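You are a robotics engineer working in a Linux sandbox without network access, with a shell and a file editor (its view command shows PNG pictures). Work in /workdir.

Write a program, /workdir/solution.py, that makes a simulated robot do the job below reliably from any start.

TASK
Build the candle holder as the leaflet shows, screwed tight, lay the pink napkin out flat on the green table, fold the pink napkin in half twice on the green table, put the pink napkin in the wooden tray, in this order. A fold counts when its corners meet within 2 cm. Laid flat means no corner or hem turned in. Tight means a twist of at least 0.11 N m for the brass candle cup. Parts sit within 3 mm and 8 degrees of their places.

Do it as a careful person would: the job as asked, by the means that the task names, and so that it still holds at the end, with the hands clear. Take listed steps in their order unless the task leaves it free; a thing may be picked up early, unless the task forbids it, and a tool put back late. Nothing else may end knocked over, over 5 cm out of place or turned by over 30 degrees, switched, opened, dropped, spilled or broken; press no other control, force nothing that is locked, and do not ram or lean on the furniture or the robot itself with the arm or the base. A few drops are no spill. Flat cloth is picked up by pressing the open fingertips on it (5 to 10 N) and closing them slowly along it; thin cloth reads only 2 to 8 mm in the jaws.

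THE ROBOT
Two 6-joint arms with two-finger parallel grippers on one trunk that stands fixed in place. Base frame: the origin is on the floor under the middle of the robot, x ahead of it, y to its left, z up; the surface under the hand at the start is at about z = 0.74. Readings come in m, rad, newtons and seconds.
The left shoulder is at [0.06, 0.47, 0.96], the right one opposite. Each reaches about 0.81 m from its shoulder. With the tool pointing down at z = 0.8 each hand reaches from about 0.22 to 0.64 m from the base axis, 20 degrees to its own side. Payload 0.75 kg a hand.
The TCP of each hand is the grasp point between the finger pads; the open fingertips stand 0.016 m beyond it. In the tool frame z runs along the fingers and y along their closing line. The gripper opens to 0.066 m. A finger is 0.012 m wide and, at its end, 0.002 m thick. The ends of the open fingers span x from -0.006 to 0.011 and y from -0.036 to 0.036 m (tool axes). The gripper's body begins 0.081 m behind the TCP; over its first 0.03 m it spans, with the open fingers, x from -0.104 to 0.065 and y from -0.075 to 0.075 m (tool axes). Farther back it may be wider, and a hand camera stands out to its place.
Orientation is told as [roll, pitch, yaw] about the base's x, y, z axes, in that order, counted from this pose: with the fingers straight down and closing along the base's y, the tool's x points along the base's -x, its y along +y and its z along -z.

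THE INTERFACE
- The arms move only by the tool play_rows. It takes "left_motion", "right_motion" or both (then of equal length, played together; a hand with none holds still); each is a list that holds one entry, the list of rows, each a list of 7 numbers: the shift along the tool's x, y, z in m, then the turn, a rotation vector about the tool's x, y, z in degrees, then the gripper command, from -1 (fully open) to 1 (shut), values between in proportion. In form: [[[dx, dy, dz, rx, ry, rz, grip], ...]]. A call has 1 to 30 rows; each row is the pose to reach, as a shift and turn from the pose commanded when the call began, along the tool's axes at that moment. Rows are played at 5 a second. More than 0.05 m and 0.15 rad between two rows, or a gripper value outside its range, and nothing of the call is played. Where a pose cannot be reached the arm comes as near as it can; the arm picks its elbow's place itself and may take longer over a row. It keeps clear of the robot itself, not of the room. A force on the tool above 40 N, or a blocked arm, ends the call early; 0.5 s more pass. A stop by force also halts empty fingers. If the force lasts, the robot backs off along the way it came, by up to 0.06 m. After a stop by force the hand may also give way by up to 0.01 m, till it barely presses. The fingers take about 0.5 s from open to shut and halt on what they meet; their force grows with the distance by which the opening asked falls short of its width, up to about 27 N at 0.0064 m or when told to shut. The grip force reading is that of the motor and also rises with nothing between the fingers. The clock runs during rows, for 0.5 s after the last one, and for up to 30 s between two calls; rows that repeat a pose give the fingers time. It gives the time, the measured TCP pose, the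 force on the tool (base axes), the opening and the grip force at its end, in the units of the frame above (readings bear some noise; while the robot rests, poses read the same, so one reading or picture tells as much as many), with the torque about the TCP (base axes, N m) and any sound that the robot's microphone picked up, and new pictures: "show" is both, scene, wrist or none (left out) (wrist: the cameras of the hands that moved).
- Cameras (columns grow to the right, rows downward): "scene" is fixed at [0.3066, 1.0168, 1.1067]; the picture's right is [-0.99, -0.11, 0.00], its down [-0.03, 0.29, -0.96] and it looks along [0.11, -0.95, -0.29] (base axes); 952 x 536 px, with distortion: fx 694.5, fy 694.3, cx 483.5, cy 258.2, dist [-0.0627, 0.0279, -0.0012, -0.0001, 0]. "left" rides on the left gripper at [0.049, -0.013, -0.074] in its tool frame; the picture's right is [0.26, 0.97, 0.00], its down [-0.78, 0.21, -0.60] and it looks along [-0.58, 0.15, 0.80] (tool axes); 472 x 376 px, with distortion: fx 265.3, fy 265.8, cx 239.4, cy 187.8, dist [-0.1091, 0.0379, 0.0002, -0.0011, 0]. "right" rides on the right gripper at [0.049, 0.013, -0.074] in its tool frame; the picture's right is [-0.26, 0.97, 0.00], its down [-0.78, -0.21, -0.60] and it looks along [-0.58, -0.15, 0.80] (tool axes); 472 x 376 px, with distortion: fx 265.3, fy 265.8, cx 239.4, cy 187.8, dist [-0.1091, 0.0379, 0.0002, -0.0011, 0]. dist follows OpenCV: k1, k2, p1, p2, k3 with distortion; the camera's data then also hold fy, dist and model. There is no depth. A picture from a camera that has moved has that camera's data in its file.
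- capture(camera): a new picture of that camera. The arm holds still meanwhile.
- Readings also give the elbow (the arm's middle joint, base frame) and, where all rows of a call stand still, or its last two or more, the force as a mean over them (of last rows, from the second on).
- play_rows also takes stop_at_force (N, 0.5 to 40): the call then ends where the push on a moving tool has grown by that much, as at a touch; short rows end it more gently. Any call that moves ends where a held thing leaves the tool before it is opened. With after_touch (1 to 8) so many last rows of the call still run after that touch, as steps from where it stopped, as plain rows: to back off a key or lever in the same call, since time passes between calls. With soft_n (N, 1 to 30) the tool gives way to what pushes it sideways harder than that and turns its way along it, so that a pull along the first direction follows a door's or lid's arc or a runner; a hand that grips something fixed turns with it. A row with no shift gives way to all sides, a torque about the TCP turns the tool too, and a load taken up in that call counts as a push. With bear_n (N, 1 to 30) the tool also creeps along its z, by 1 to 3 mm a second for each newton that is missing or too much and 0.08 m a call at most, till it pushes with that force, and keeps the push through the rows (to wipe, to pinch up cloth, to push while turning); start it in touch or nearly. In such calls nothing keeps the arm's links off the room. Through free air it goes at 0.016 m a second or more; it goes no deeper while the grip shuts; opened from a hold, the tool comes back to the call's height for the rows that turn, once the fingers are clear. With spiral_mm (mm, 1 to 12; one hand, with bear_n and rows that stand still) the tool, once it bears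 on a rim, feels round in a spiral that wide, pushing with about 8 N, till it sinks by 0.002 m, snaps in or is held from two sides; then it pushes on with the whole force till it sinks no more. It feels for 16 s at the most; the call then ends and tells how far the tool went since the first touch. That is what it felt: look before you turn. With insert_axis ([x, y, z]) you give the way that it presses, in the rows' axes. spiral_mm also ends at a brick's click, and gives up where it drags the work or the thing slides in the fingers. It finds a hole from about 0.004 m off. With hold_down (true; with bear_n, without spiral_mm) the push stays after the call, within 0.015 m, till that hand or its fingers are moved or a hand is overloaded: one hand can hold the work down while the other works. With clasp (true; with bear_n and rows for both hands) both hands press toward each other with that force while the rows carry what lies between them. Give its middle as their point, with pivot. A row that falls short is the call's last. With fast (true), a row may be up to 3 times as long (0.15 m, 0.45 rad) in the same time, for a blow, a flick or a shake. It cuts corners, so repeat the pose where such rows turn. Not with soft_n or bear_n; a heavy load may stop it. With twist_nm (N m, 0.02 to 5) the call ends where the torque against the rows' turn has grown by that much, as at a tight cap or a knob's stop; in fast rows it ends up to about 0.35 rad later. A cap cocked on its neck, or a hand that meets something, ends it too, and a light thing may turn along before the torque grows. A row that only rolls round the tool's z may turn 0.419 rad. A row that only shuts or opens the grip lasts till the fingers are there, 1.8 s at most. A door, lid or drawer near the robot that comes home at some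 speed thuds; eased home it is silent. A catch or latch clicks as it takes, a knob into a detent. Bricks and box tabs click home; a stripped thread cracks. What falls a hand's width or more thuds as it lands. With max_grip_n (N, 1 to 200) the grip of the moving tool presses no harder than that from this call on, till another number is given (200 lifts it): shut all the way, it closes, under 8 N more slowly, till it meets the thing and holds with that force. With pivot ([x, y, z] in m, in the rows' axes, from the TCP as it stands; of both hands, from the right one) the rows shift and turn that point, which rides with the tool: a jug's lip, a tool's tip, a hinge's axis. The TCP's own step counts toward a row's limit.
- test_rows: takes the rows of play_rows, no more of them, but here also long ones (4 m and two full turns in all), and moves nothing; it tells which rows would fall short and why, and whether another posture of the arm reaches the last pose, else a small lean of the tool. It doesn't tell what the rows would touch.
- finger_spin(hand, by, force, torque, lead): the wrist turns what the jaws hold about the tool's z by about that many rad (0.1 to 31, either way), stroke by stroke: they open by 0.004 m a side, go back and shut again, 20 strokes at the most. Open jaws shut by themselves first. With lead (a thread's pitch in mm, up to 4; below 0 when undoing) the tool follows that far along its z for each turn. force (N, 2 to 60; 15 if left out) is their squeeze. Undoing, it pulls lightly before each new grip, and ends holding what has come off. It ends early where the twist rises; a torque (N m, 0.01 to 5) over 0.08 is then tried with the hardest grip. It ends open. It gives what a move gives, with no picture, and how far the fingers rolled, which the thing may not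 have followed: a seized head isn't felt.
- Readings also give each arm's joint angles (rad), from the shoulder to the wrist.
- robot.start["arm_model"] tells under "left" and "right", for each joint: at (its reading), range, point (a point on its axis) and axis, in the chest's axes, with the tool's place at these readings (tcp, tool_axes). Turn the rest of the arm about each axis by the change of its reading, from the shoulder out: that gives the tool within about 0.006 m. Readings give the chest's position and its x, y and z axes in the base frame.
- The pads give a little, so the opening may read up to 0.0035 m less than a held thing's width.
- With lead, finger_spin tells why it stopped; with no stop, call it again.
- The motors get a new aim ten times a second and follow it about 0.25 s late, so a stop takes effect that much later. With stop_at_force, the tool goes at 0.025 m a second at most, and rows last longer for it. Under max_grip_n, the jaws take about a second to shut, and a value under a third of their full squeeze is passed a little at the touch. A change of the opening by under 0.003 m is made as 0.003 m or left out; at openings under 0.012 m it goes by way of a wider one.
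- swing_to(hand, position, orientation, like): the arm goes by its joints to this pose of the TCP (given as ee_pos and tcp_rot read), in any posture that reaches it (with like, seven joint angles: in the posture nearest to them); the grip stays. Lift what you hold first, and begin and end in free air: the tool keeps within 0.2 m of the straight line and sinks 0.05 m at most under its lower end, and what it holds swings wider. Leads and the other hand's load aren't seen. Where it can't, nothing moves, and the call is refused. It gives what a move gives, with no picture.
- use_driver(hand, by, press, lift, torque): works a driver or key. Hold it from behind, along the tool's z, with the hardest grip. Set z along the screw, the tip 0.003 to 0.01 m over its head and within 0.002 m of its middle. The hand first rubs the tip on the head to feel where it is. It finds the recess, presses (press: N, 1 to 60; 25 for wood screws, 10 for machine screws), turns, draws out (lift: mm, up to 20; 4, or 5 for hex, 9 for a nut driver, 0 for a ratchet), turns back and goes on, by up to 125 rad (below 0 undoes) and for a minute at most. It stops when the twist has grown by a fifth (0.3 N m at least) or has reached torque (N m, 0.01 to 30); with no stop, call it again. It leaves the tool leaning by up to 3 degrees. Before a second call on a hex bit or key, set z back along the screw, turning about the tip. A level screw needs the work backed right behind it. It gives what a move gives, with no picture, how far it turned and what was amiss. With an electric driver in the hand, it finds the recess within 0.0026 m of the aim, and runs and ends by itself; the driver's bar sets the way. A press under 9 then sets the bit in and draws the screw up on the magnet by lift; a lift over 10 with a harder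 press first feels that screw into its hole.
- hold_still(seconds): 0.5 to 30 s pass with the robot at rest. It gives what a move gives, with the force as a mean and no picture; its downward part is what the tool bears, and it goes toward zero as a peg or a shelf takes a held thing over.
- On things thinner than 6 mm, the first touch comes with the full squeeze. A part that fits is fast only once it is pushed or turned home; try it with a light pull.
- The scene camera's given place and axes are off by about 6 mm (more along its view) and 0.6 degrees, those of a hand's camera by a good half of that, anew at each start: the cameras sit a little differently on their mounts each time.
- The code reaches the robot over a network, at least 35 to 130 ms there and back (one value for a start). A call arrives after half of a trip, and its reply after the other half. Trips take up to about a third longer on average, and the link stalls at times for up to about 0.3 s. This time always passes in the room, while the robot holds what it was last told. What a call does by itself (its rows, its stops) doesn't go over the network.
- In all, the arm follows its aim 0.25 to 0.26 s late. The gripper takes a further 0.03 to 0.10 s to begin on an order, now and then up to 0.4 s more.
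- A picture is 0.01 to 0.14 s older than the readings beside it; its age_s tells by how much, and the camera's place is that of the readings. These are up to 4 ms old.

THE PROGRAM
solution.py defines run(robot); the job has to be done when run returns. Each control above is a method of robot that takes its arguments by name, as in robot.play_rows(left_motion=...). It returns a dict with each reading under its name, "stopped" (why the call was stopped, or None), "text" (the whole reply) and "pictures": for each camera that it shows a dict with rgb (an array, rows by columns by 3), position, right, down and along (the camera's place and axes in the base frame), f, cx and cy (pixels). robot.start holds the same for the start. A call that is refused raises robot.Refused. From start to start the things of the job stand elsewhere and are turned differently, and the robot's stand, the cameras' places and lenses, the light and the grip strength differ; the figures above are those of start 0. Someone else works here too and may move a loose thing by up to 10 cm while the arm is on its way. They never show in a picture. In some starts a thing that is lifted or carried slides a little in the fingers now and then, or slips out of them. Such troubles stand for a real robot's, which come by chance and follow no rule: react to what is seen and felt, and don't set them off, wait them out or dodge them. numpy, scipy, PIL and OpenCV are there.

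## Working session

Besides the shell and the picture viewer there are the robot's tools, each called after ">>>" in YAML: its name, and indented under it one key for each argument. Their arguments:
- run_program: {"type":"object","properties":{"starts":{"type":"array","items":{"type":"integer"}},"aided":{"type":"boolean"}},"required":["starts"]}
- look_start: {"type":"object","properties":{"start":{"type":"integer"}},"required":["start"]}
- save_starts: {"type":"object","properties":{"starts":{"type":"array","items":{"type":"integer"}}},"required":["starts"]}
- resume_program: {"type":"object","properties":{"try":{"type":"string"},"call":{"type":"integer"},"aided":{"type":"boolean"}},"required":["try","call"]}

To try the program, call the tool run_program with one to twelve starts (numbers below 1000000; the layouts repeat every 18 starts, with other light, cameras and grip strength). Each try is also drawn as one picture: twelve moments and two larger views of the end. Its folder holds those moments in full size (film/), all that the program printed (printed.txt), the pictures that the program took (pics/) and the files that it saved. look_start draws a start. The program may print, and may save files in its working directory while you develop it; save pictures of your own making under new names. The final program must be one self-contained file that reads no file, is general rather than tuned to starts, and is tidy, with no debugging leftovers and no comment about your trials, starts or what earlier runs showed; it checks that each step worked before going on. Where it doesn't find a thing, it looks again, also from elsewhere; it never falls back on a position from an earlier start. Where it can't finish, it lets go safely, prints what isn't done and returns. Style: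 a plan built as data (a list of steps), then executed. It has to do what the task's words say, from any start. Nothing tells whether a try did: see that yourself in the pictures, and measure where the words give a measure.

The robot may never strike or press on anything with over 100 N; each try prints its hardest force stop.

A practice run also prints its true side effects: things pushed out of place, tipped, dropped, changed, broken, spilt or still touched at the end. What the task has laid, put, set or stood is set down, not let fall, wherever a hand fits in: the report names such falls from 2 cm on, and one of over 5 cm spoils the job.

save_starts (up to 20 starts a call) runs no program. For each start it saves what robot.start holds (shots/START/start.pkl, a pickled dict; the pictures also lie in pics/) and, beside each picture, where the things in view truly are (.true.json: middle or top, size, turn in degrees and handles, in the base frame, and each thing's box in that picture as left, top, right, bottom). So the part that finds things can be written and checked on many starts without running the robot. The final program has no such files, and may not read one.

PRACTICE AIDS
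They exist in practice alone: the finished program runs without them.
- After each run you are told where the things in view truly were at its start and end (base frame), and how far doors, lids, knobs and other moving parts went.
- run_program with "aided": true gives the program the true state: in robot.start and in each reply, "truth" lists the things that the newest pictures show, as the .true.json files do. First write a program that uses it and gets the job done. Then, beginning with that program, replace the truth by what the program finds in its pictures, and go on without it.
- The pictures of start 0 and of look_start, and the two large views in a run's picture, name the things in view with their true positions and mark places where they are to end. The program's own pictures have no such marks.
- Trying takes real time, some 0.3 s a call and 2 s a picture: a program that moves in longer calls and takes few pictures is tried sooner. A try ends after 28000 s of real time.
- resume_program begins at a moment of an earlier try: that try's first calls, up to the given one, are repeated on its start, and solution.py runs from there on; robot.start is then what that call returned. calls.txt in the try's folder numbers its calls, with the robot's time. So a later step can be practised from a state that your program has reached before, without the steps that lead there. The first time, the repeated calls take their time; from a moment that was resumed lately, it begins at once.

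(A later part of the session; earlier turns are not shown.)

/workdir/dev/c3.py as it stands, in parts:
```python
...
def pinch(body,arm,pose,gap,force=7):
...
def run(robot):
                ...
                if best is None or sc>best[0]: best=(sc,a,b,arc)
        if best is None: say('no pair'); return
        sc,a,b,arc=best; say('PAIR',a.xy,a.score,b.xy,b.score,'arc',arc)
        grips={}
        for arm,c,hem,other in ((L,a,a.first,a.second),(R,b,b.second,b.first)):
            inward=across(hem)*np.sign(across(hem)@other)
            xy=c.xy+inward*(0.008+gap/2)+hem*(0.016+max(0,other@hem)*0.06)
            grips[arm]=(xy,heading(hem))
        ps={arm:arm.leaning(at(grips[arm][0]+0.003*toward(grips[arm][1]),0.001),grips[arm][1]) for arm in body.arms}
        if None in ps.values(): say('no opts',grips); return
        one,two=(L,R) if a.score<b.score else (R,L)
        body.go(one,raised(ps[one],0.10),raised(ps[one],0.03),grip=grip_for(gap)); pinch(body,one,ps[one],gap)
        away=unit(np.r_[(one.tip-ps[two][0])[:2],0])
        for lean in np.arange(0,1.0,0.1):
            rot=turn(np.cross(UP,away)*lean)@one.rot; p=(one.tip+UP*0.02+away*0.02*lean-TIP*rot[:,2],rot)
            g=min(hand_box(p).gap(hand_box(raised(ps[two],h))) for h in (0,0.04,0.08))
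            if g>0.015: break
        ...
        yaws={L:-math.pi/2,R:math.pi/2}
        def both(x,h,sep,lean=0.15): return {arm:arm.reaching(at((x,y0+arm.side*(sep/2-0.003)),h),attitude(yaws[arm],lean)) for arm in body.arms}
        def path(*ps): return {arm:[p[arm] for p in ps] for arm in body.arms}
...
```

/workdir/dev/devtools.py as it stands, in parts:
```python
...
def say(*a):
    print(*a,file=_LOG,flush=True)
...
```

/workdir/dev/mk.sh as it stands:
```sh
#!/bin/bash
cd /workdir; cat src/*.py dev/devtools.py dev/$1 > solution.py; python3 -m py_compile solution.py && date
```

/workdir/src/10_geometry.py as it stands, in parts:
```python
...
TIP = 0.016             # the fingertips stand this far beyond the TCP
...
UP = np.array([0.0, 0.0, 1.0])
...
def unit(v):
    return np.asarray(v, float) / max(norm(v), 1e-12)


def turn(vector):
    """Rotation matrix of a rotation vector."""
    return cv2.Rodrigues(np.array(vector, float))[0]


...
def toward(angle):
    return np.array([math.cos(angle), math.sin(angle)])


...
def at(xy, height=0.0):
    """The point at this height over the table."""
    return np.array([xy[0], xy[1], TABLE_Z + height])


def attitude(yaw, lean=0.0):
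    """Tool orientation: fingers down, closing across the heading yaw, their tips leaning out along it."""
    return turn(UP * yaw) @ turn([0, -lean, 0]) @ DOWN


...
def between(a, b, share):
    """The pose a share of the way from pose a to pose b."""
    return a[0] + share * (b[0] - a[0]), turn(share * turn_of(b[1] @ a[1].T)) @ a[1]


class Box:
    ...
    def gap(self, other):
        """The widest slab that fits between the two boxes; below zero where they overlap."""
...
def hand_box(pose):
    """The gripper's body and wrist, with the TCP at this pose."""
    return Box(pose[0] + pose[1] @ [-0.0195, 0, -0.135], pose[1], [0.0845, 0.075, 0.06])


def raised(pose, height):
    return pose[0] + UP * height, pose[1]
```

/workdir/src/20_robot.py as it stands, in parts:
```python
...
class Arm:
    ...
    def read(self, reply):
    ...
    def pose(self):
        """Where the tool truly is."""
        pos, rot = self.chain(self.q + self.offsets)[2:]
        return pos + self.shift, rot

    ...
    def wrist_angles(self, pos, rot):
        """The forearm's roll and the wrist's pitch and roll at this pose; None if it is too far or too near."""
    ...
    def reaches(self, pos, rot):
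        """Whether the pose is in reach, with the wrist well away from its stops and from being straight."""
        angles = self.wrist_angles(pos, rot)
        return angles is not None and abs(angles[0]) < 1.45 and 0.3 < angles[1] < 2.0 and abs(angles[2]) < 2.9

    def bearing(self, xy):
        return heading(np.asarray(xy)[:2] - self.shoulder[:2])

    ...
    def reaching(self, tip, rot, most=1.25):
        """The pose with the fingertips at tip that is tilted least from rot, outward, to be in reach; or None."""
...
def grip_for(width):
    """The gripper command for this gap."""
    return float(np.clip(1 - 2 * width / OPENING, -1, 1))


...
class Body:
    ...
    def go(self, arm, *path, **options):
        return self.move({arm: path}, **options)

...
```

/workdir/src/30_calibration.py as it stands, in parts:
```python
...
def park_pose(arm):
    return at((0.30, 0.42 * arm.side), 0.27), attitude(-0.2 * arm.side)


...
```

```bash
cd /workdir && cat src/30_calibration.py src/40_seeing.py src/60_napkin_seeing.py; cat dev/show.py dev/lib.py dev/mont.py
```

```text
# --------------------------------------------------------------------------------------------
# Calibration: the errors of the joint readings and camera mounts, from views of the room
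# --------------------------------------------------------------------------------------------

# Edges of the end of an open finger, in tool axes: its back, its end and its inner side.
FINGER_EDGES = np.array([[[0.0105, 0.0412, 0.004], [0.0077, 0.0374, TIP]],
                         [[0.0077, 0.033, TIP], [-0.0016, 0.033, TIP]],
                         [[-0.0016, 0.033, TIP], [-0.0088, 0.035, -0.004]]])


def pick(image, pixels):
    """Values of an image at a 2-D array of fractional pixels."""
    pixels = np.asarray(pixels, np.float32)
    return cv2.remap(image, pixels[..., 0], pixels[..., 1], cv2.INTER_LINEAR, borderMode=cv2.BORDER_REPLICATE)


def find_edges(image, pixels, normals, reach):
    """How far along each normal the image rises most steeply, and by how much it rises there."""
    steps = np.arange(-reach, reach + 0.01, 0.25)
    line = pixels[:, None] + normals[:, None] * steps[:, None]
    rise = np.maximum(pick(image, line + normals[:, None]) - pick(image, line - normals[:, None]), 0)
    near = np.abs(steps - steps[rise.argmax(1)][:, None]) <= 1.5
    weight = near * np.maximum(rise - rise.max(1, keepdims=True) / 2, 0) + 1e-9
    return (weight * steps).sum(1) / weight.sum(1), rise.max(1)


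def fit_mount(views):
    """The camera's shift on its mount, from where the open fingertips stand in these views."""
    view = views[0]
    image = np.percentile([v.rgb.max(2) for v in views], 75, axis=0).astype(np.float32)
    tcp, tool = view.joints[2:]
    share = np.linspace(0.2, 0.8, 9)[:, None]
    edges = np.array([(a + share * (b - a)) * [1, side, 1] for side in (-1, 1) for a, b in FINGER_EDGES])
    view.pos, view.rot = view.told

    def outline(shift):
        return view.project(tcp + (edges - shift) @ tool.T)

    along = np.diff(outline(np.zeros(3))[:, [0, -1]], axis=1)[:, 0]
    normals = np.repeat([unit(across(d)) * side for d, side in zip(along, [-1] * 3 + [1] * 3)], 9, axis=0)
    soft = np.log(cv2.GaussianBlur(image, (0, 0), 1) + 10)

    def contrast(shift):
        pixels = outline(shift).reshape(1, -1, 2)
        return (pick(soft, pixels + 3 * normals) - pick(soft, pixels - 3 * normals)).mean()

    grid = np.arange(-0.012, 0.012, 0.001)
    shift = max((np.array([x, y, z]) for x in grid for y in grid for z in (-0.005, 0, 0.005)), key=contrast)
    for reach in (6, 4, 3, 2, 2):
        pixels = outline(shift).reshape(-1, 2)
        miss = find_edges(image, pixels, normals, reach)[0]
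        slope = np.array([((outline(shift + d).reshape(-1, 2) - pixels) * normals).sum(1) for d in np.eye(3) * 1e-4]).T
        weight = 1 / np.sqrt(1 + (3 * miss / reach) ** 2)
        shift = shift + 1e-4 * np.linalg.lstsq(slope * weight[:, None], miss * weight, rcond=None)[0]
    view.place()
    return shift


def finger_mask(view, margin=2):
    """The pixels that the open fingers cover."""
    tcp, tool = view.joints[2:]
    mask = np.zeros(view.rgb.shape[:2], np.uint8)
    for side in (-1, 1):
        tip = FINGER_EDGES.reshape(-1, 3) * [1, side, 1] - view.arm.mount[:3]
        local = (tcp + tip @ tool.T - view.told[0]) @ view.told[1]
        pixels = cv2.projectPoints(local, np.zeros(3), np.zeros(3), view.matrix, view.dist)[0][:, 0]
        ends = [pixels[a] + 600 * unit(pixels[a] - pixels[b]) for a, b in ((0, 1), (5, 4))]
        outline = np.r_[[ends[0]], pixels, [ends[1]], [ends[0] + ends[1] - pixels[2]]]
        cv2.fillPoly(mask, [np.round(outline).astype(np.int32)], 1)
    return cv2.dilate(mask, np.ones((2 * margin + 1,) * 2, np.uint8)) > 0


def find_features(view):
    """Rays (camera axes) and descriptors of the distinct spots in a view."""
    grey = cv2.resize(cv2.cvtColor(view.rgb, cv2.COLOR_RGB2GRAY), None, fx=2, fy=2, interpolation=cv2.INTER_CUBIC)
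    free = cv2.resize((~finger_mask(view, 8)).astype(np.uint8), None, fx=2, fy=2)
    spots, looks = cv2.SIFT_create(contrastThreshold=0.015).detectAndCompute(grey, free)
    keep = [k for k, spot in enumerate(spots) if spot.size > 3.5]
    if len(keep) < 10:
        return np.zeros((0, 3)), np.zeros((0, 128), np.float32)
    pixels = (np.array([spots[k].pt for k in keep]) + 0.25) / 2 - 0.5
    return view.local_rays(pixels), np.sqrt(looks[keep] / looks[keep].sum(1, keepdims=True))


def match_features(view_a, found_a, view_b, found_b):
    """Index pairs of features that look alike and can be the same spot on or over the table."""
    if min(len(found_a[0]), len(found_b[0])) < 10:
        return []
    alike = found_a[1] @ found_b[1].T
    a, b = np.arange(len(alike)), alike.argmax(1)
    gaps = np.sqrt(np.maximum(2 - 2 * np.partition(alike, -2, axis=1)[:, -2:], 0))
    keep = (alike.argmax(0)[b] == a) & (gaps[:, 1] < 0.78 * gaps[:, 0])
    a, b = a[keep], b[keep]
    rays_a, rays_b = found_a[0][a] @ view_a.rot.T, found_b[0][b] @ view_b.rot.T
    keep = np.zeros(len(a), bool)
    for z in TABLE_Z + np.arange(-0.01, 0.26, 0.02):
        far_a, far_b = (z - view_a.pos[2]) / rays_a[:, 2], (z - view_b.pos[2]) / rays_b[:, 2]
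        apart = view_a.pos + far_a[:, None] * rays_a - view_b.pos - far_b[:, None] * rays_b
        keep |= (far_a > 0) & (far_b > 0) & (far_a < 0.8) & (np.linalg.norm(apart, axis=1) < 0.04 + 0.06 * far_a)
    a, b = a[keep], b[keep]
    if len(a) < 10:
        return []
    flat_a, flat_b = (found[0][k, :2] / found[0][k, 2:] for found, k in ((found_a, a), (found_b, b)))
    agree = cv2.findEssentialMat(flat_a, flat_b, np.eye(3), cv2.RANSAC, 0.999, 0.003)[1]
    if agree is None or agree.sum() < 10:
        return []
    return list(zip(a[agree[:, 0] > 0], b[agree[:, 0] > 0]))


def find_tracks(views):
    """Spots seen in three views or more, each as a list of (view number, ray in camera axes)."""
    found = [find_features(view) for view in views]
    parent = {}

    def root(node):
        while parent.setdefault(node, node) != node:
            node = parent[node]
        return node

    for i in range(len(views)):
        for j in range(i):
            for a, b in match_features(views[i], found[i], views[j], found[j]):
                parent[root((i, a))] = root((j, b))
    groups = {}
    for node in list(parent):
        groups.setdefault(root(node), []).append(node)
    return [[(i, found[i][0][k]) for i, k in group] for group in groups.values()
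            if len({i for i, _ in group}) == len(group) >= 3]


def cross_matrices(v):
    return np.cross(np.eye(3), v[:, None, :])


def adjust(views, tracks, arms):
    """Bundle adjustment of the arms' joint offsets and camera mounts.

    Each view may also lie a little off by itself, for the play in the gears. Returns the
    spots, the share of sightings that fit, and how unsure each arm's worst offset still is.
    """
    count = len(views)
    seen_in = np.array([i for track in tracks for i, _ in track])
    spot_of = np.array([k for k, track in enumerate(tracks) for _ in track])
    rays = np.array([ray for track in tracks for _, ray in track])
    focal = views[0].matrix[0, 0]
    own = [slice(12 * arms.index(view.arm), 12 * arms.index(view.arm) + 12) for view in views]
    play = [slice(12 * len(arms) + 6 * i, 12 * len(arms) + 6 * i + 6) for i in range(count)]
    spread = np.r_[np.tile([0.04, 0.012, 0.012, 0.06, 0.04, 0.05] + [0.0003] * 3 + [0.004] * 3, len(arms)),
                   np.tile([0.0005] * 3 + [0.0018] * 3, count)]
    expected = np.r_[np.concatenate([np.r_[np.zeros(6), arm.mount[:3], np.zeros(3)] for arm in arms]), np.zeros(6 * count)]
    x, weight = expected.copy(), np.ones(len(rays))

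    def summed(values, index, size):
        total = np.zeros((size, *values.shape[1:]))
        np.add.at(total, index, values)
        return total

    for step in range(14):
        places, turns, slope = np.zeros((count, 3)), np.zeros((count, 3, 3)), np.zeros((count, 6, len(x)))
        for i, view in enumerate(views):
            pos, rot = view.placed(*x[own[i]].reshape(2, 6))
            axes, points, tcp, tool = view.joints
            hinges = np.r_[points, np.tile(tcp + TIP * tool[:, 2], (3, 1))]
            twists = np.c_[np.cross(np.r_[axes, tool.T], pos - hinges), np.r_[axes, tool.T]].T
            places[i], turns[i] = pos + x[play[i]][:3], turn(x[play[i]][3:]) @ rot
            slope[i, :, own[i]] = np.c_[twists[:, :6], np.eye(6, 3) @ tool, twists[:, 6:]]
            slope[i, :, play[i]] = np.eye(6)
        slope = slope.reshape(6 * count, -1)
        sight = np.einsum("nij,nj->ni", turns[seen_in], rays)
        sideways = np.eye(3) - sight[:, :, None] * sight[:, None, :]
        far = np.ones(len(rays))
        for _ in range(2):
            scaled = sideways * (weight / far ** 2)[:, None, None]
            pull = summed(np.einsum("nij,nj->ni", scaled, places[seen_in]), spot_of, len(tracks))
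            spots = np.linalg.solve(summed(scaled, spot_of, len(tracks)) + 1e-7 * np.eye(3), pull[..., None])[..., 0]
            line = spots[spot_of] - places[seen_in]
            far = np.maximum(np.linalg.norm(line, axis=1), 0.05)
        line = line / far[:, None]
        miss = (line - sight) * focal
        error = np.linalg.norm(miss, axis=1)
        weight = 1 / (1 + (error / max(0.5, 8 * 0.6 ** step)) ** 2)
        by_spot = (np.eye(3) - line[:, :, None] * line[:, None, :]) * (focal / far)[:, None, None]
        by_view = np.concatenate([-by_spot, cross_matrices(sight) * focal], 2)
        trust = 4 * weight[:, None, None]
        view_t, spot_t = trust * by_view.transpose(0, 2, 1), trust * by_spot.transpose(0, 2, 1)
        link = np.zeros((count, 6, len(tracks), 3))
        link[seen_in, :, spot_of, :] = view_t @ by_spot
        give = np.linalg.inv(summed(spot_t @ by_spot, spot_of, len(tracks)) + np.eye(3))
        passed = np.einsum("aitj,tjk->aitk", link, give).reshape(6 * count, -1)
        stiff = -passed @ link.reshape(6 * count, -1).T
        for i, block in enumerate(summed(view_t @ by_view, seen_in, count)):
            stiff[6 * i:6 * i + 6, 6 * i:6 * i + 6] += block
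        push = (summed(view_t @ miss[..., None], seen_in, count).ravel()
                - passed @ summed(spot_t @ miss[..., None], spot_of, len(tracks)).ravel())
        stiff = slope.T @ stiff @ slope + np.diag(spread ** -2)
        x = x - np.linalg.solve(stiff, slope.T @ push + (x - expected) / spread ** 2)
    unsure = np.sqrt(np.diag(np.linalg.inv(stiff)))
    for k, arm in enumerate(arms):
        arm.offsets, arm.mount = x[12 * k:12 * k + 12].reshape(2, 6)
    for view in views:
        view.place()
    good = summed((error > 1.0).astype(float), spot_of, len(tracks)) == 0
    return spots[good], float((error < 1.0).mean()), [unsure[12 * k + 1:12 * k + 6].max() for k in range(len(arms))]


# Poses for the first look round: x, y (mirrored for the right hand), height, yaw and lean.
SURVEY = [((0.28, 0.27, 0.30, 0.0, 0.0), (0.28, 0.27, 0.30, -0.2, 0.0)),
          ((0.30, 0.47, 0.27, -0.5, 0.0), (0.36, 0.42, 0.27, -1.0, 0.0)),
          ((0.46, 0.46, 0.20, -1.2, 0.0), (0.48, 0.33, 0.20, -1.3, 0.0)),
          ((0.45, 0.30, 0.17, -0.3, 0.35), None),
          ((0.42, 0.10, 0.17, 0.7, 0.0), None),
          ((0.40, 0.00, 0.18, -0.5, 0.45), None),
          ((0.33, 0.15, 0.23, -0.7, 0.0), None),
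          ((0.32, 0.36, 0.26, 0.1, 0.0), (0.33, 0.12, 0.23, -0.7, 0.0)),
          (None, (0.40, 0.00, 0.18, -0.5, 0.45)),
          (None, (0.40, -0.05, 0.20, -0.9, 0.6)),
          (None, (0.40, 0.10, 0.18, 0.1, 0.0))]


def park_pose(arm):
    return at((0.30, 0.42 * arm.side), 0.27), attitude(-0.2 * arm.side)


def calibrate(body):
    """Look round with both hands and find the errors of their readings. Returns the views and spots."""
    views = []
    for stops in SURVEY:
        goals = {arm: [(at((stop[0], stop[1] * arm.side), stop[2]), attitude(stop[3] * arm.side, stop[4]))]
                 for arm, stop in zip(body.arms, stops) if stop}
        body.move(goals, grip=-1, rest=2)
        views += [body.view(arm) for arm in goals]
    body.move({arm: [park_pose(arm)] for arm in body.arms})
    for arm in body.arms:
        own = [view for view in views if view.arm is arm]
        arm.mount[:3] = fit_mount(own)
        arm.table = table_colour(own)
    spots, share, unsure = adjust(views, find_tracks(views), body.arms)
    return views, spots, share, unsure


# --------------------------------------------------------------------------------------------
# Seeing: colours, and the table top from above
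# --------------------------------------------------------------------------------------------

def log_colour(rgb):
    """Red over green, blue over green and brightness, as logarithms."""
    logs = np.log(cv2.GaussianBlur(rgb.astype(np.float32), (0, 0), 0.6) + 4)
    return np.stack([logs[..., 0] - logs[..., 1], logs[..., 2] - logs[..., 1], logs.mean(2)], -1)


def table_colour(views):
    """The log colour of the green table, as the camera of these views renders it."""
    modes = []
    for view in views:
        colours = log_colour(view.rgb)[~finger_mask(view, 4)]
        colours = colours[(colours[:, :2].sum(1) < -0.04) & (colours[:, 2] > np.percentile(colours[:, 2], 30))]
        if len(colours) > 5000:
            counts, reds, blues = np.histogram2d(colours[:, 0], colours[:, 1], 100, [[-0.5, 0.5]] * 2)
            i, j = np.unravel_index(cv2.GaussianBlur(counts, (0, 0), 1.5).argmax(), counts.shape)
            near = np.linalg.norm(colours[:, :2] - [reds[i] + 0.005, blues[j] + 0.005], axis=1) < 0.04
            modes.append(np.median(colours[near], 0))
    if not modes:
        raise Failed("the green table is not in view")
    return np.median(modes, 0).astype(np.float32)


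def tint_of(view):
    """The view's log colours less those of the table."""
    return log_colour(view.rgb) - view.arm.table


def near_colour(tint, first, last, within):
    """Which pixels lie within this distance of the stretch of hues from first to last."""
    line = np.subtract(last, first)
    share = np.clip((tint[..., :2] - first) @ line / max(line @ line, 1e-9), 0, 1)
    return np.linalg.norm(tint[..., :2] - first - share[..., None] * line, axis=-1) < within


def is_table(tint):
    return near_colour(tint, (0, 0), (0.02, 0), 0.07) & (tint[..., 2] > -0.9)


def is_pink(tint):
    return near_colour(tint, (0.38, 0.16), (0.5, 0.19), 0.065)


def is_cloth(tint):
    return near_colour(tint, (0.15, 0.07), (0.52, 0.19), 0.075) & (tint[..., 0] > 0.095) & (tint[..., 2] > -1.2)


def disc(radius):
    return cv2.getStructuringElement(cv2.MORPH_ELLIPSE, (2 * radius + 1,) * 2)


def grown(mask, radius):
    """The mask grown by this many pixels, or shrunk if they are below zero."""
    return (cv2.dilate if radius > 0 else cv2.erode)(mask.astype(np.uint8), disc(abs(radius))) > 0


class Map:
    """A square of a level over the table as seen from above; rows run along x and columns along y."""

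    def __init__(self, views, centre, half, height=0.001, step=0.001):
        self.step, self.origin = step, np.asarray(centre)[:2] - half
        count = round(2 * half / step)
        self.xy = self.origin + step * np.stack(np.mgrid[:count, :count], -1)
        points = np.dstack([self.xy, np.full((count, count), TABLE_Z + height)])
        self.tints = np.array([view.sample(tint_of(view), points) for view in views])
        self.seen = np.array([view.sample((~finger_mask(view, 4)).astype(np.float32), points) > 0.99 for view in views])
        sharpness = np.array([(view.pos[2] - TABLE_Z) / np.linalg.norm(points - view.pos, axis=-1) ** 3 for view in views])
        self.best = (sharpness * self.seen).argmax(0)
        self.tint = np.take_along_axis(self.tints, self.best[None, ..., None], 0)[0]
        self.known = self.seen.any(0)

    def anywhere(self, test):
        """The pixels that pass a colour test in at least one view."""
        return (test(self.tints) & self.seen).any(0)

    def read(self, image, xy):
        """Values of an image of this map at an array of places."""
        pixels = (np.asarray(xy) - self.origin)[..., ::-1] / self.step
        values = pick(np.asarray(image, np.float32), pixels.reshape(1, -1, 2))
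        return values.reshape(pixels.shape[:-1] + np.shape(image)[2:])

    def outline(self, mask):
        """The places along the rim of the mask's largest patch, counterclockwise, one step apart."""
        contours = cv2.findContours(mask.astype(np.uint8), cv2.RETR_EXTERNAL, cv2.CHAIN_APPROX_NONE)[0]
        rim = self.origin + self.step * max(contours, key=cv2.contourArea)[:, 0, ::-1]
        if cv2.contourArea(rim.astype(np.float32), True) < 0:
            rim = rim[::-1]
        rim = sum(np.roll(rim, k, 0) for k in range(-2, 3)) / 5
        rim = np.r_[rim, rim[:1]]
        way = np.r_[0, np.cumsum(np.linalg.norm(np.diff(rim, axis=0), axis=1))]
        return np.stack([np.interp(np.arange(0, way[-1], self.step), way, rim[:, k]) for k in (0, 1)], 1)


# --------------------------------------------------------------------------------------------
# Seeing the napkin
# --------------------------------------------------------------------------------------------

SIDE = 0.32             # of the napkin
CHECK = 0.04            # the spacing of its white lines


class Corner:
    """A corner of the napkin's outline, with the directions of its two sides: the second lies left of the first."""

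    def __init__(self, xy, first, second, index):
        self.xy, self.first, self.second, self.index = xy, first, second, index
        self.score = 0.0

    @property
    def inward(self):
        return unit(self.first + self.second)


class Napkin:
    """The napkin as it lies, from views of the hands' cameras."""

    def __init__(self, views, centre, half=0.3):
        self.map = top = Map(views, centre, half)
        pink = grown(grown(top.anywhere(is_pink), -2), 9)
        mask = grown(grown(pink & top.anywhere(is_cloth), 3), -3) & ~top.anywhere(is_table)
        mask = grown(grown(mask, -2), 2)
        if mask.sum() < 3000:
            raise Failed("the napkin is not in view")
        self.rim = top.outline(mask)
        self.mask = np.zeros(mask.shape, np.uint8)
        cv2.fillPoly(self.mask, [np.round((self.rim - top.origin)[:, ::-1] / top.step).astype(np.int32)], 1)
        self.area = self.mask.sum() * top.step ** 2
        self.centre = top.xy[self.mask > 0].mean(0)
        self.whole = top.read(grown(top.known, -3), self.rim).mean() > 0.99
        self.depth = cv2.distanceTransform(self.mask, cv2.DIST_L2, 5) * top.step
        self.corners = self.find_corners()

    def find_corners(self):
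        """The sharp turns of the outline, scored by how much they look like a true corner lying flat."""
        rim, corners = self.rim, []
        ahead, behind = np.roll(rim, -18, 0) - rim, rim - np.roll(rim, 18, 0)
        bend = wrap(np.arctan2(ahead[:, 1], ahead[:, 0]) - np.arctan2(behind[:, 1], behind[:, 0]))
        peak = bend >= np.max([np.roll(bend, k) for k in range(-12, 13)], 0)
        for index in np.flatnonzero(peak & (bend > 0.7)):
            lines = []
            for way in (1, -1):
                points = rim[(index + way * np.arange(5, 34)) % len(rim)]
                direction = np.linalg.svd(points - points.mean(0), full_matrices=False)[2][0]
                lines.append((points.mean(0), direction * np.sign(direction @ (points[-1] - points[0]))))
            (a, first), (b, second) = lines
            xy = rim[index]
            if across(first) @ second > 0.6:
                xy = a + first * np.linalg.solve(np.c_[first, -second], b - a)[0]
            corner = Corner(xy if norm(xy - rim[index]) < 0.01 else rim[index], first, second, index)
            corner.score = self.likeness(corner) * math.exp(-(first @ second / 0.4) ** 2)
            corners.append(corner)
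        return sorted(corners, key=lambda corner: -corner.score)

    def likeness(self, corner):
        """How well the white lines near a corner run along both of its sides, as they do at a hem."""
        steps = np.arange(0.002, 0.056, 0.002)
        u, v = np.meshgrid(steps, steps, indexing="ij")
        places = corner.xy + u[..., None] * corner.first + v[..., None] * corner.second
        best = 0.0
        for tint, seen in zip(self.map.tints, self.map.seen):
            if self.map.read(seen, places).mean() < 0.97:
                continue
            white = -np.clip(self.map.read(tint[..., 0], places), 0.15, 0.55)
            lines = [np.exp(-(((steps - shift + CHECK / 2) % CHECK - CHECK / 2) / 0.0035) ** 2)
                     for shift in np.arange(-0.002, 0.008, 0.002)]
            for a in lines:
                for b in lines:
                    best = max(best, np.corrcoef(np.maximum.outer(a, b).ravel(), white.ravel())[0, 1])
        return best


# usage: show.py out cols scale run:n,n,n run:n ...
import sys; sys.path.insert(0,'/workdir/dev')
from lib import *
out,cols,scale=sys.argv[1],int(sys.argv[2]),float(sys.argv[3]); ims=[]; labs=[]
for a in sys.argv[4:]:
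    run,ns=a.split(':'); d=glob.glob(f'/workdir/runs/{run}')[0] if '_' in run else None
    L=read_log(d)
    if '-' in ns:
        lo,hi=ns.split('-'); ns=[n for n in range(int(lo),min(int(hi)+1,len(L))) if L[n][2].get('pictures')]
    else: ns=[int(n) for n in ns.split(',')]
    for n in ns:
        for c,p in L[n][2]['pictures'].items():
            im=bgr(p['rgb'])
            if c=='scene' and len(sys.argv)>4 and os.environ.get('FIT'): im=cv2.resize(im,(472,266))
            ims.append(im); labs.append(f'{run} {n} {c}')
cv2.imwrite(out,mont(ims,cols,scale,labs))
import glob
exec(''.join(open(f).read() for f in sorted(glob.glob('/workdir/src/*.py'))+['/workdir/dev/devtools.py']))
from mont import mont
def bgr(x): return np.ascontiguousarray(x[:,:,::-1])
import sys, cv2, numpy as np, os
def mont(ims, cols, scale=1.0, labels=None):
    out=[]
    for i,im in enumerate(ims):
        im=cv2.resize(im,None,fx=scale,fy=scale,interpolation=cv2.INTER_CUBIC if scale>1 else cv2.INTER_AREA) if scale!=1 else im.copy()
        if labels: cv2.putText(im,str(labels[i]),(4,16),cv2.FONT_HERSHEY_SIMPLEX,0.5,(0,255,255),1,cv2.LINE_AA)
        out.append(im)
    h=max(i.shape[0] for i in out); w=max(i.shape[1] for i in out)
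    rows=(len(out)+cols-1)//cols
    W=np.zeros((rows*h,cols*w,3),np.uint8)
    for i,im in enumerate(out):
        W[(i//cols)*h:(i//cols)*h+im.shape[0],(i%cols)*w:(i%cols)*w+im.shape[1]]=im
    return W
if __name__=='__main__':
    out,cols,scale=sys.argv[1],int(sys.argv[2]),float(sys.argv[3]); fs=sys.argv[4:]
    cv2.imwrite(out,mont([cv2.imread(f) for f in fs],cols,scale,[os.path.basename(f)[:-4] for f in fs]))
```

View /workdir/start0/pics/000_scene.png

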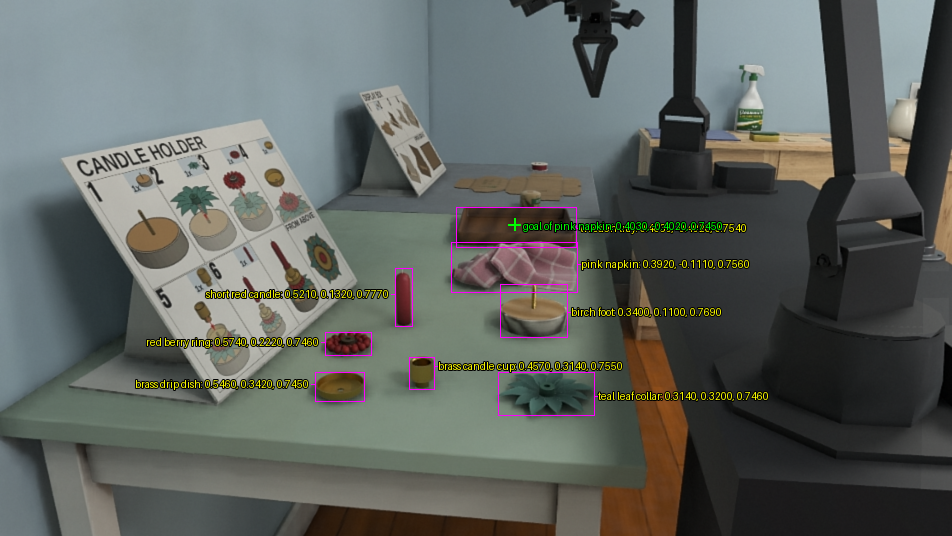

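```bash
cd /workdir && python3 - <<'E'
s=open('src/20_robot.py').read()
s=s.replace('''    def bearing(self, xy):''','''    def follows(self, *path):
        """Whether every pose along these straight legs is in reach, with no wrist roll past its stop."""
        poses = [between(a, b, share) for a, b in zip(path, path[1:]) for share in np.linspace(0, 1, 7)]
        return (all(self.reaches(*pose) for pose in poses)
                and np.abs(np.diff([self.wrist_angles(*pose)[2] for pose in poses])).max() < 2)

    def bearing(self, xy):''')
open('src/20_robot.py','w').write(s)
s=open('dev/c3.py').read()
a=s.index("        ps={arm:arm.leaning"); b=s.index("        def both(")
s=s[:a]+'''        plans=[]
        for one,two in ((L,R),(R,L)):
          for f1 in (0,1):
            for f2 in (0,1):
              flip={one:f1,two:f2}; ps={}
              for arm in body.arms:
                  yaw=grips[arm][1]+math.pi*flip[arm]
                  for lean in (0,0.1,-0.1,0.2,-0.2,0.3,-0.3,0.4,-0.4,0.5,-0.5,0.6,-0.6):
                      rot=attitude(yaw,lean); p=(at(grips[arm][0]+0.003*toward(yaw),0.001)-TIP*rot[:,2],rot)
                      hang=arm.reaching(at((front+0.15,y0+arm.side*0.14),0.3),attitude(-arm.side*math.pi/2+math.pi*flip[arm],0.15*(1-2*flip[arm])))
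                      if hang and arm.follows(p,raised(p,0.1),hang): ps[arm]=p; ps[arm.name]=abs(lean); break
              if L not in ps or R not in ps: continue
              away=unit(np.r_[(ps[one][0]-ps[two][0])[:2],0]); tip=ps[one][0]+TIP*ps[one][1][:,2]
              for lean in np.arange(0,1.0,0.1):
                  rot=turn(np.cross(UP,away)*lean)@ps[one][1]; p=(tip+UP*0.02+away*0.02*lean-TIP*rot[:,2],rot)
                  g=min(hand_box(p).gap(hand_box(raised(ps[two],h))) for h in (0,0.04,0.08))
                  if g>0.015 and one.reaches(*p):
                      plans.append((lean+ps['left']+ps['right']+0.3*(f1+f2)+0.1*((a.score<b.score)!=(one is L)),one,two,flip,ps,p,lean)); break
        if not plans: say('no opts',grips); return
        cost,one,two,flip,ps,p,lean=min(plans,key=lambda q:q[0]); say('PLAN',one.name,[flip[x] for x in body.arms],ps['left'],ps['right'],lean)
        def over(arm,pose):
            top=raised(pose,0.12); mid=arm.reaching((arm.tip+top[0])/2,attitude(arm.bearing(pose[0])))
            return [top] if arm.follows(arm.pose,top) else [mid,top]
        body.go(two,park_pose(two))
        body.go(one,*over(one,ps[one]),raised(ps[one],0.03),grip=grip_for(gap)); pinch(body,one,ps[one],gap)
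        body.go(one,raised(one.pose,0.02),p,speed=0.1,grip=1); say('W',one.width)
        body.go(two,*over(two,ps[two]),raised(ps[two],0.03),grip=grip_for(gap)); pinch(body,two,ps[two],gap)
        yaws={arm:-arm.side*math.pi/2+math.pi*flip[arm] for arm in body.arms}
'''+s[b:]
s=s.replace("attitude(yaws[arm],lean))","attitude(yaws[arm],lean*(1-2*flip[arm])))")
open('dev/c3.py','w').write(s)
E
dev/mk.sh c3.py; for s in 1 2 3 4 6 8 10 11 12 13; do echo == $s; python3 dev/fake.py 006_start$s 2>&1 | grep -E '!!!|PLAN|no |Error|Trace|line ' | head -6 | cut -c1-200; done
```

```text
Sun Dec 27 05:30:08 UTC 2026
== 1
PLAN left [0, 1] 0 0 0.30000000000000004
PLAN left [0, 1] 0 0 0.30000000000000004
== 2
PLAN right [0, 0] 0 0 0.5
PLAN right [0, 0] 0 0 0.5
== 3
PLAN left [0, 0] 0.2 0 0.8
PLAN left [1, 0] 0.1 0 0.5
== 4
PLAN right [1, 0] 0 0 0.1
PLAN left [1, 0] 0 0 0.2
== 6
PLAN left [0, 1] 0 0 0.4
PLAN left [0, 1] 0 0 0.4
== 8
PLAN right [1, 0] 0.1 0 0.1
PLAN right [1, 0] 0.1 0 0.1
== 10
PLAN left [1, 0] 0.6 0 0.0
no opts {<__main__.Arm object at 0x7fb6124d6fd0>: (array([ 0.3945, -0.0477]), -2.2240480455191505), <__main__.Arm object at 0x7fb6123d4170>: (array([ 0.458 , -0.2106]), 2.5329266506858854)}
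== 11
PLAN right [0, 0] 0 0 0.6000000000000001
PLAN right [0, 0] 0 0 0.6000000000000001
== 12
no opts {<__main__.Arm object at 0x7f50a06d6fd0>: (array([0.3641, 0.1416]), -1.9914675500562469), <__main__.Arm object at 0x7f50a05d4170>: (array([0.4375, 0.0038]), 2.5205734690764126)}
== 13
PLAN left [0, 1] 0 0 0.30000000000000004
PLAN left [0, 1] 0 0 0.30000000000000004
```

>>> run_program:
  starts: [1,2,3,4,6,8,11,13]
  aided: true

```text
start 1: the program ran to its end; ended at 116 s after 65 calls; force stops 0; side effects: none; picture: runs/007_start1/film.png
truly, at the start (base frame, m): birch foot middle [0.542, 0.143, 0.769], turned 163.0 degrees; teal leaf collar middle [0.351, 0.387, 0.746], turned -91.0 degrees; red berry ring middle [0.491, 0.278, 0.746], turned 121.0 degrees; brass drip dish middle [0.634, 0.396, 0.745], turned -95.0 degrees; short red candle middle [0.413, 0.245, 0.777], turned -22.0 degrees; brass candle cup middle [0.474, 0.417, 0.755], turned -81.0 degrees; pink napkin middle [0.471, -0.018, 0.754], its own corners [[0.505, 0.012, 0.741], [0.566, -0.045, 0.741], [0.505, -0.158, 0.741], [0.351, 0.044, 0.741]], 36% lying open; green table top [0.605, 0.0, 0.74], turned -90.0 degrees; wooden tray top [0.477, -0.329, 0.745], turned -88.0 degrees; wooden tray middle [0.477, -0.329, 0.754], turned -88.0 degrees
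truly, at the end (base frame, m): birch foot middle [0.542, 0.143, 0.769], turned 163.0 degrees; teal leaf collar middle [0.351, 0.387, 0.746], turned -91.0 degrees; red berry ring middle [0.491, 0.278, 0.746], turned 121.0 degrees; brass drip dish middle [0.634, 0.396, 0.745], turned -95.0 degrees; short red candle middle [0.413, 0.245, 0.777], turned -22.0 degrees; brass candle cup middle [0.474, 0.417, 0.755], turned -81.0 degrees; pink napkin middle [0.413, -0.006, 0.744], its own corners [[0.552, 0.139, 0.766], [0.561, -0.161, 0.741], [0.368, -0.148, 0.741], [0.317, 0.145, 0.745]], 75% lying open; green table top [0.605, 0.0, 0.74], turned -90.0 degrees; wooden tray top [0.477, -0.329, 0.745], turned -88.0 degrees; wooden tray middle [0.477, -0.329, 0.754], turned -88.0 degrees
truly, parts that move: brown mailer left inner wall turns from 90 (shut) to 0 (open) degrees: -0 at the start, -0 to -0 on the way, -0 at the end; brown mailer left front ear turns from 90 (shut) to 0 (open) degrees: -0 at the start, -0 to -0 on the way, -0 at the end

start 2: the program ran to its end; ended at 116 s after 65 calls; force stops 1, the hardest at 40 N; side effects: none; picture: runs/007_start2/film.png
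truly, at the start (base frame, m): birch foot middle [0.494, 0.38, 0.769], turned -92.0 degrees; teal leaf collar middle [0.328, 0.376, 0.746], turned 147.0 degrees; red berry ring middle [0.496, 0.157, 0.746], turned -157.0 degrees; brass drip dish middle [0.332, 0.208, 0.745], turned -169.0 degrees; short red candle middle [0.576, 0.413, 0.777], turned 138.0 degrees; brass candle cup middle [0.549, 0.519, 0.755], turned 139.0 degrees; pink napkin middle [0.437, 0.021, 0.758], its own corners [[0.461, 0.062, 0.741], [0.519, 0.013, 0.741], [0.425, -0.079, 0.741], [0.335, 0.081, 0.742]], 30% lying open; green table top [0.555, 0.05, 0.74], turned -90.0 degrees; wooden tray top [0.39, -0.316, 0.745], turned -90.0 degrees; candle holder leaflet middle [0.77, 0.264, 0.873], turned -85.0 degrees; wooden tray middle [0.39, -0.316, 0.754], turned -90.0 degrees
truly, at the end (base frame, m): birch foot middle [0.494, 0.38, 0.769], turned -92.0 degrees; teal leaf collar middle [0.328, 0.376, 0.746], turned 147.0 degrees; red berry ring middle [0.495, 0.157, 0.746], turned -157.0 degrees; brass drip dish middle [0.341, 0.212, 0.745], turned -163.0 degrees; short red candle middle [0.576, 0.413, 0.777], turned 138.0 degrees; brass candle cup middle [0.549, 0.519, 0.755], turned 139.0 degrees; pink napkin middle [0.346, 0.031, 0.745], its own corners [[0.464, 0.209, 0.752], [0.497, -0.108, 0.741], [0.281, -0.144, 0.743], [0.286, 0.155, 0.741]], 70% lying open; green table top [0.555, 0.05, 0.74], turned -90.0 degrees; wooden tray top [0.39, -0.316, 0.745], turned -90.0 degrees; wooden tray middle [0.39, -0.316, 0.754], turned -90.0 degrees
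truly, parts that move: brown mailer left inner wall turns from 90 (shut) to 0 (open) degrees: -0 at the start, -0 to -0 on the way, -0 at the end; brown mailer left outer wall turns from 90 (shut) to 0 (open) degrees: -0 at the start, -0 to -0 on the way, -0 at the end; brown mailer left front ear turns from 90 (shut) to 0 (open) degrees: -0 at the start, -0 to -0 on the way, -0 at the end; brown mailer left back ear turns from 90 (shut) to 0 (open) degrees: 0 at the start, 0 to 0 on the way, 0 at the end

start 3: the program ran to its end; ended at 123 s after 70 calls; force stops 0; side effects: none; picture: runs/007_start3/film.png
truly, at the start (base frame, m): birch foot middle [0.587, 0.34, 0.769], turned -2.0 degrees; teal leaf collar middle [0.454, 0.228, 0.746], turned -114.0 degrees; red berry ring middle [0.567, 0.087, 0.746], turned 49.0 degrees; brass drip dish middle [0.445, 0.102, 0.745], turned -145.0 degrees; short red candle middle [0.449, 0.388, 0.777], turned -85.0 degrees; brass candle cup middle [0.457, 0.333, 0.755], turned 110.0 degrees; pink napkin middle [0.46, -0.018, 0.759], its own corners [[0.499, -0.012, 0.741], [0.526, -0.081, 0.753], [0.409, -0.156, 0.741], [0.419, 0.048, 0.741]], 28% lying open; green table top [0.605, -0.05, 0.74], turned -90.0 degrees; wooden tray top [0.429, -0.394, 0.745], turned -101.0 degrees; wooden tray middle [0.429, -0.394, 0.754], turned -101.0 degrees
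truly, at the end (base frame, m): birch foot middle [0.587, 0.34, 0.769], turned -2.0 degrees; teal leaf collar middle [0.454, 0.228, 0.746], turned -114.0 degrees; red berry ring middle [0.567, 0.087, 0.746], turned 49.0 degrees; brass drip dish middle [0.444, 0.109, 0.745], turned -150.0 degrees; short red candle middle [0.449, 0.388, 0.777], turned -85.0 degrees; brass candle cup middle [0.457, 0.333, 0.755], turned 110.0 degrees; pink napkin middle [0.407, -0.061, 0.744], its own corners [[0.521, 0.116, 0.741], [0.554, -0.2, 0.741], [0.438, -0.209, 0.741], [0.348, 0.051, 0.745]], 68% lying open; green table top [0.605, -0.05, 0.74], turned -90.0 degrees; wooden tray top [0.429, -0.394, 0.745], turned -101.0 degrees; wooden tray middle [0.429, -0.394, 0.754], turned -101.0 degrees
truly, parts that move: brown mailer left inner wall turns from 90 (shut) to 0 (open) degrees: -0 at the start, -0 to -0 on the way, -0 at the end

start 4: the program ran to its end; ended at 126 s after 62 calls; force stops 0; side effects: none; picture: runs/007_start4/film.png
truly, at the start (base frame, m): birch foot middle [0.448, 0.24, 0.769], turned 80.0 degrees; teal leaf collar middle [0.333, 0.472, 0.746], turned 74.0 degrees; red berry ring middle [0.464, 0.46, 0.746], turned 24.0 degrees; brass drip dish middle [0.306, 0.241, 0.745], turned 159.0 degrees; short red candle middle [0.473, 0.379, 0.777], turned -174.0 degrees; brass candle cup middle [0.539, 0.205, 0.755], turned -31.0 degrees; pink napkin middle [0.377, 0.057, 0.755], its own corners [[0.406, 0.096, 0.741], [0.459, 0.038, 0.744], [0.405, -0.079, 0.741], [0.29, 0.142, 0.741]], 33% lying open; green table top [0.555, 0.05, 0.74], turned -90.0 degrees; wooden tray top [0.514, -0.271, 0.745], turned -104.0 degrees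; wooden tray middle [0.514, -0.271, 0.754], turned -104.0 degrees; candle holder leaflet middle [0.766, 0.241, 0.873], turned -82.0 degrees
truly, at the end (base frame, m): birch foot middle [0.448, 0.24, 0.769], turned 80.0 degrees; teal leaf collar middle [0.333, 0.472, 0.746], turned 74.0 degrees; red berry ring middle [0.464, 0.46, 0.746], turned 24.0 degrees; brass drip dish middle [0.306, 0.241, 0.745], turned 159.0 degrees; short red candle middle [0.473, 0.379, 0.777], turned -174.0 degrees; brass candle cup middle [0.539, 0.205, 0.755], turned -31.0 degrees; pink napkin middle [0.366, 0.025, 0.743], its own corners [[0.537, 0.16, 0.749], [0.487, -0.143, 0.747], [0.318, -0.107, 0.741], [0.251, 0.182, 0.741]], 79% lying open; green table top [0.555, 0.05, 0.74], turned -90.0 degrees; wooden tray top [0.514, -0.271, 0.745], turned -104.0 degrees; wooden tray middle [0.514, -0.271, 0.754], turned -104.0 degrees
truly, parts that move: brown mailer left inner wall turns from 90 (shut) to 0 (open) degrees: -0 at the start, -0 to -0 on the way, -0 at the end

start 6: the program ran to its end; ended at 58 s after 37 calls; force stops 0; side effects: none; picture: runs/007_start6/film.png
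truly, at the start (base frame, m): birch foot middle [0.39, 0.253, 0.769], turned -79.0 degrees; teal leaf collar middle [0.25, 0.284, 0.746], turned -81.0 degrees; red berry ring middle [0.466, 0.056, 0.746], turned 14.0 degrees; brass drip dish middle [0.333, 0.105, 0.745], turned -177.0 degrees; short red candle middle [0.484, 0.171, 0.777], turned -26.0 degrees; brass candle cup middle [0.436, 0.392, 0.755], turned 123.0 degrees; pink napkin middle [0.427, -0.026, 0.758], its own corners [[0.476, 0.001, 0.74], [0.49, -0.053, 0.752], [0.463, -0.104, 0.752], [0.35, 0.053, 0.741]], 27% lying open; green table top [0.505, -0.05, 0.74], turned -90.0 degrees; wooden tray top [0.431, -0.39, 0.745], turned -91.0 degrees; candle holder leaflet middle [0.677, 0.095, 0.873], turned -74.0 degrees; wooden tray middle [0.431, -0.39, 0.754], turned -91.0 degrees
truly, at the end (base frame, m): birch foot middle [0.39, 0.253, 0.769], turned -79.0 degrees; teal leaf collar middle [0.25, 0.284, 0.746], turned -81.0 degrees; red berry ring middle [0.466, 0.056, 0.746], turned 14.0 degrees; brass drip dish middle [0.333, 0.105, 0.745], turned -177.0 degrees; short red candle middle [0.484, 0.171, 0.777], turned -26.0 degrees; brass candle cup middle [0.436, 0.392, 0.755], turned 123.0 degrees; pink napkin middle [0.387, -0.18, 0.75], its own corners [[0.52, -0.122, 0.746], [0.413, -0.247, 0.741], [0.213, -0.228, 0.758], [0.429, -0.233, 0.743]], 29% lying open; green table top [0.505, -0.05, 0.74], turned -90.0 degrees; wooden tray top [0.431, -0.39, 0.745], turned -91.0 degrees; wooden tray middle [0.431, -0.39, 0.754], turned -91.0 degrees; twine roll middle [0.335, -0.65, 0.759], turned -90.0 degrees

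start 8: the program ran to its end; ended at 131 s after 67 calls; force stops 0; side effects: none; picture: runs/007_start8/film.png
truly, at the start (base frame, m): birch foot middle [0.457, 0.055, 0.769], turned -153.0 degrees; teal leaf collar middle [0.311, 0.305, 0.746], turned -101.0 degrees; red berry ring middle [0.562, 0.299, 0.746], turned 172.0 degrees; brass drip dish middle [0.446, 0.27, 0.745], turned -42.0 degrees; short red candle middle [0.33, 0.073, 0.777], turned 80.0 degrees; brass candle cup middle [0.35, 0.183, 0.755], turned 28.0 degrees; pink napkin middle [0.396, -0.125, 0.755], its own corners [[0.437, -0.086, 0.741], [0.496, -0.144, 0.756], [0.392, -0.232, 0.741], [0.307, -0.022, 0.741]], 36% lying open; green table top [0.555, -0.1, 0.74], turned -90.0 degrees; wooden tray top [0.446, -0.436, 0.745], turned -89.0 degrees; wooden tray middle [0.446, -0.436, 0.754], turned -89.0 degrees
truly, at the end (base frame, m): birch foot middle [0.457, 0.055, 0.769], turned -153.0 degrees; teal leaf collar middle [0.311, 0.305, 0.746], turned -101.0 degrees; red berry ring middle [0.562, 0.299, 0.746], turned 172.0 degrees; brass drip dish middle [0.446, 0.27, 0.745], turned -42.0 degrees; short red candle middle [0.33, 0.073, 0.777], turned 80.0 degrees; brass candle cup middle [0.35, 0.183, 0.755], turned 28.0 degrees; pink napkin middle [0.371, -0.14, 0.743], its own corners [[0.512, 0.024, 0.753], [0.527, -0.289, 0.741], [0.329, -0.263, 0.742], [0.251, 0.014, 0.741]], 79% lying open; green table top [0.555, -0.1, 0.74], turned -90.0 degrees; wooden tray top [0.446, -0.436, 0.745], turned -89.0 degrees; wooden tray middle [0.446, -0.436, 0.754], turned -89.0 degrees; twine roll middle [0.385, -0.7, 0.759], turned -90.0 degrees

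start 11: the program ran to its end; ended at 127 s after 68 calls; force stops 0; side effects: none; picture: runs/007_start11/film.png
truly, at the start (base frame, m): birch foot middle [0.439, 0.361, 0.769], turned 174.0 degrees; teal leaf collar middle [0.303, 0.368, 0.746], turned 88.0 degrees; red berry ring middle [0.379, 0.206, 0.746], turned 72.0 degrees; brass drip dish middle [0.559, 0.246, 0.745], turned 171.0 degrees; short red candle middle [0.303, 0.463, 0.777], turned 33.0 degrees; brass candle cup middle [0.573, 0.148, 0.755], turned 120.0 degrees; pink napkin middle [0.395, 0.024, 0.756], its own corners [[0.436, 0.031, 0.741], [0.473, -0.026, 0.748], [0.392, -0.087, 0.741], [0.309, 0.135, 0.741]], 31% lying open; green table top [0.555, 0.0, 0.74], turned -90.0 degrees; wooden tray top [0.422, -0.355, 0.745], turned -86.0 degrees; wooden tray middle [0.422, -0.355, 0.754], turned -86.0 degrees
truly, at the end (base frame, m): birch foot middle [0.439, 0.361, 0.769], turned 174.0 degrees; teal leaf collar middle [0.303, 0.368, 0.746], turned 88.0 degrees; red berry ring middle [0.379, 0.206, 0.746], turned 72.0 degrees; brass drip dish middle [0.559, 0.246, 0.745], turned 171.0 degrees; short red candle middle [0.303, 0.463, 0.777], turned 33.0 degrees; brass candle cup middle [0.573, 0.148, 0.755], turned 120.0 degrees; pink napkin middle [0.355, -0.036, 0.744], its own corners [[0.533, 0.065, 0.744], [0.425, -0.235, 0.741], [0.389, -0.131, 0.741], [0.238, 0.129, 0.748]], 70% lying open; green table top [0.555, 0.0, 0.74], turned -90.0 degrees; wooden tray top [0.422, -0.355, 0.745], turned -86.0 degrees; wooden tray middle [0.422, -0.355, 0.754], turned -86.0 degrees; twine roll middle [0.385, -0.6, 0.759], turned -90.0 degrees
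truly, parts that move: brown mailer left inner wall turns from 90 (shut) to 0 (open) degrees: -0 at the start, -0 to -0 on the way, -0 at the end; brown mailer left outer wall turns from 90 (shut) to 0 (open) degrees: -0 at the start, -0 to -0 on the way, -0 at the end; brown mailer left front ear turns from 90 (shut) to 0 (open) degrees: -0 at the start, -0 to -0 on the way, -0 at the end

start 13: the program ran to its end; ended at 58 s after 36 calls; force stops 0; side effects: none; picture: runs/007_start13/film.png
truly, at the start (base frame, m): birch foot middle [0.528, 0.526, 0.769], turned -125.0 degrees; teal leaf collar middle [0.362, 0.512, 0.746], turned 64.0 degrees; red berry ring middle [0.465, 0.328, 0.746], turned 173.0 degrees; brass drip dish middle [0.369, 0.298, 0.745], turned 163.0 degrees; short red candle middle [0.575, 0.21, 0.777], turned -12.0 degrees; brass candle cup middle [0.598, 0.317, 0.755], turned -51.0 degrees; pink napkin middle [0.385, 0.081, 0.755], its own corners [[0.416, 0.125, 0.741], [0.468, 0.048, 0.741], [0.415, -0.065, 0.741], [0.269, 0.148, 0.741]], 36% lying open; green table top [0.555, 0.1, 0.74], turned -90.0 degrees; wooden tray top [0.528, -0.218, 0.745], turned -97.0 degrees; wooden tray middle [0.528, -0.218, 0.754], turned -97.0 degrees; candle holder leaflet middle [0.771, 0.312, 0.873], turned -94.0 degrees
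truly, at the end (base frame, m): birch foot middle [0.528, 0.526, 0.769], turned -125.0 degrees; teal leaf collar middle [0.362, 0.512, 0.746], turned 64.0 degrees; red berry ring middle [0.465, 0.328, 0.746], turned 173.0 degrees; brass drip dish middle [0.369, 0.298, 0.745], turned 163.0 degrees; short red candle middle [0.575, 0.21, 0.777], turned -12.0 degrees; brass candle cup middle [0.598, 0.317, 0.755], turned -51.0 degrees; pink napkin middle [0.436, 0.197, 0.753], its own corners [[0.514, 0.232, 0.748], [0.484, 0.106, 0.741], [0.527, 0.253, 0.741], [0.247, 0.214, 0.741]], 35% lying open; green table top [0.555, 0.1, 0.74], turned -90.0 degrees; wooden tray top [0.528, -0.218, 0.745], turned -97.0 degrees; wooden tray middle [0.528, -0.218, 0.754], turned -97.0 degrees
truly, parts that move: brown mailer left inner wall turns from 90 (shut) to 0 (open) degrees: -0 at the start, -0 to -0 on the way, -0 at the end; brown mailer left outer wall turns from 90 (shut) to 0 (open) degrees: -0 at the start, -0 to -0 on the way, -0 at the end; brown mailer left front ear turns from 90 (shut) to 0 (open) degrees: -0 at the start, -0 to -0 on the way, -0 at the end; brown mailer left back ear turns from 90 (shut) to 0 (open) degrees: 0 at the start, 0 to 0 on the way, 0 at the end; brown mailer left lid wing turns from 90 (shut) to 0 (open) degrees: 0 at the start, 0 to 0 on the way, 0 at the end
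```

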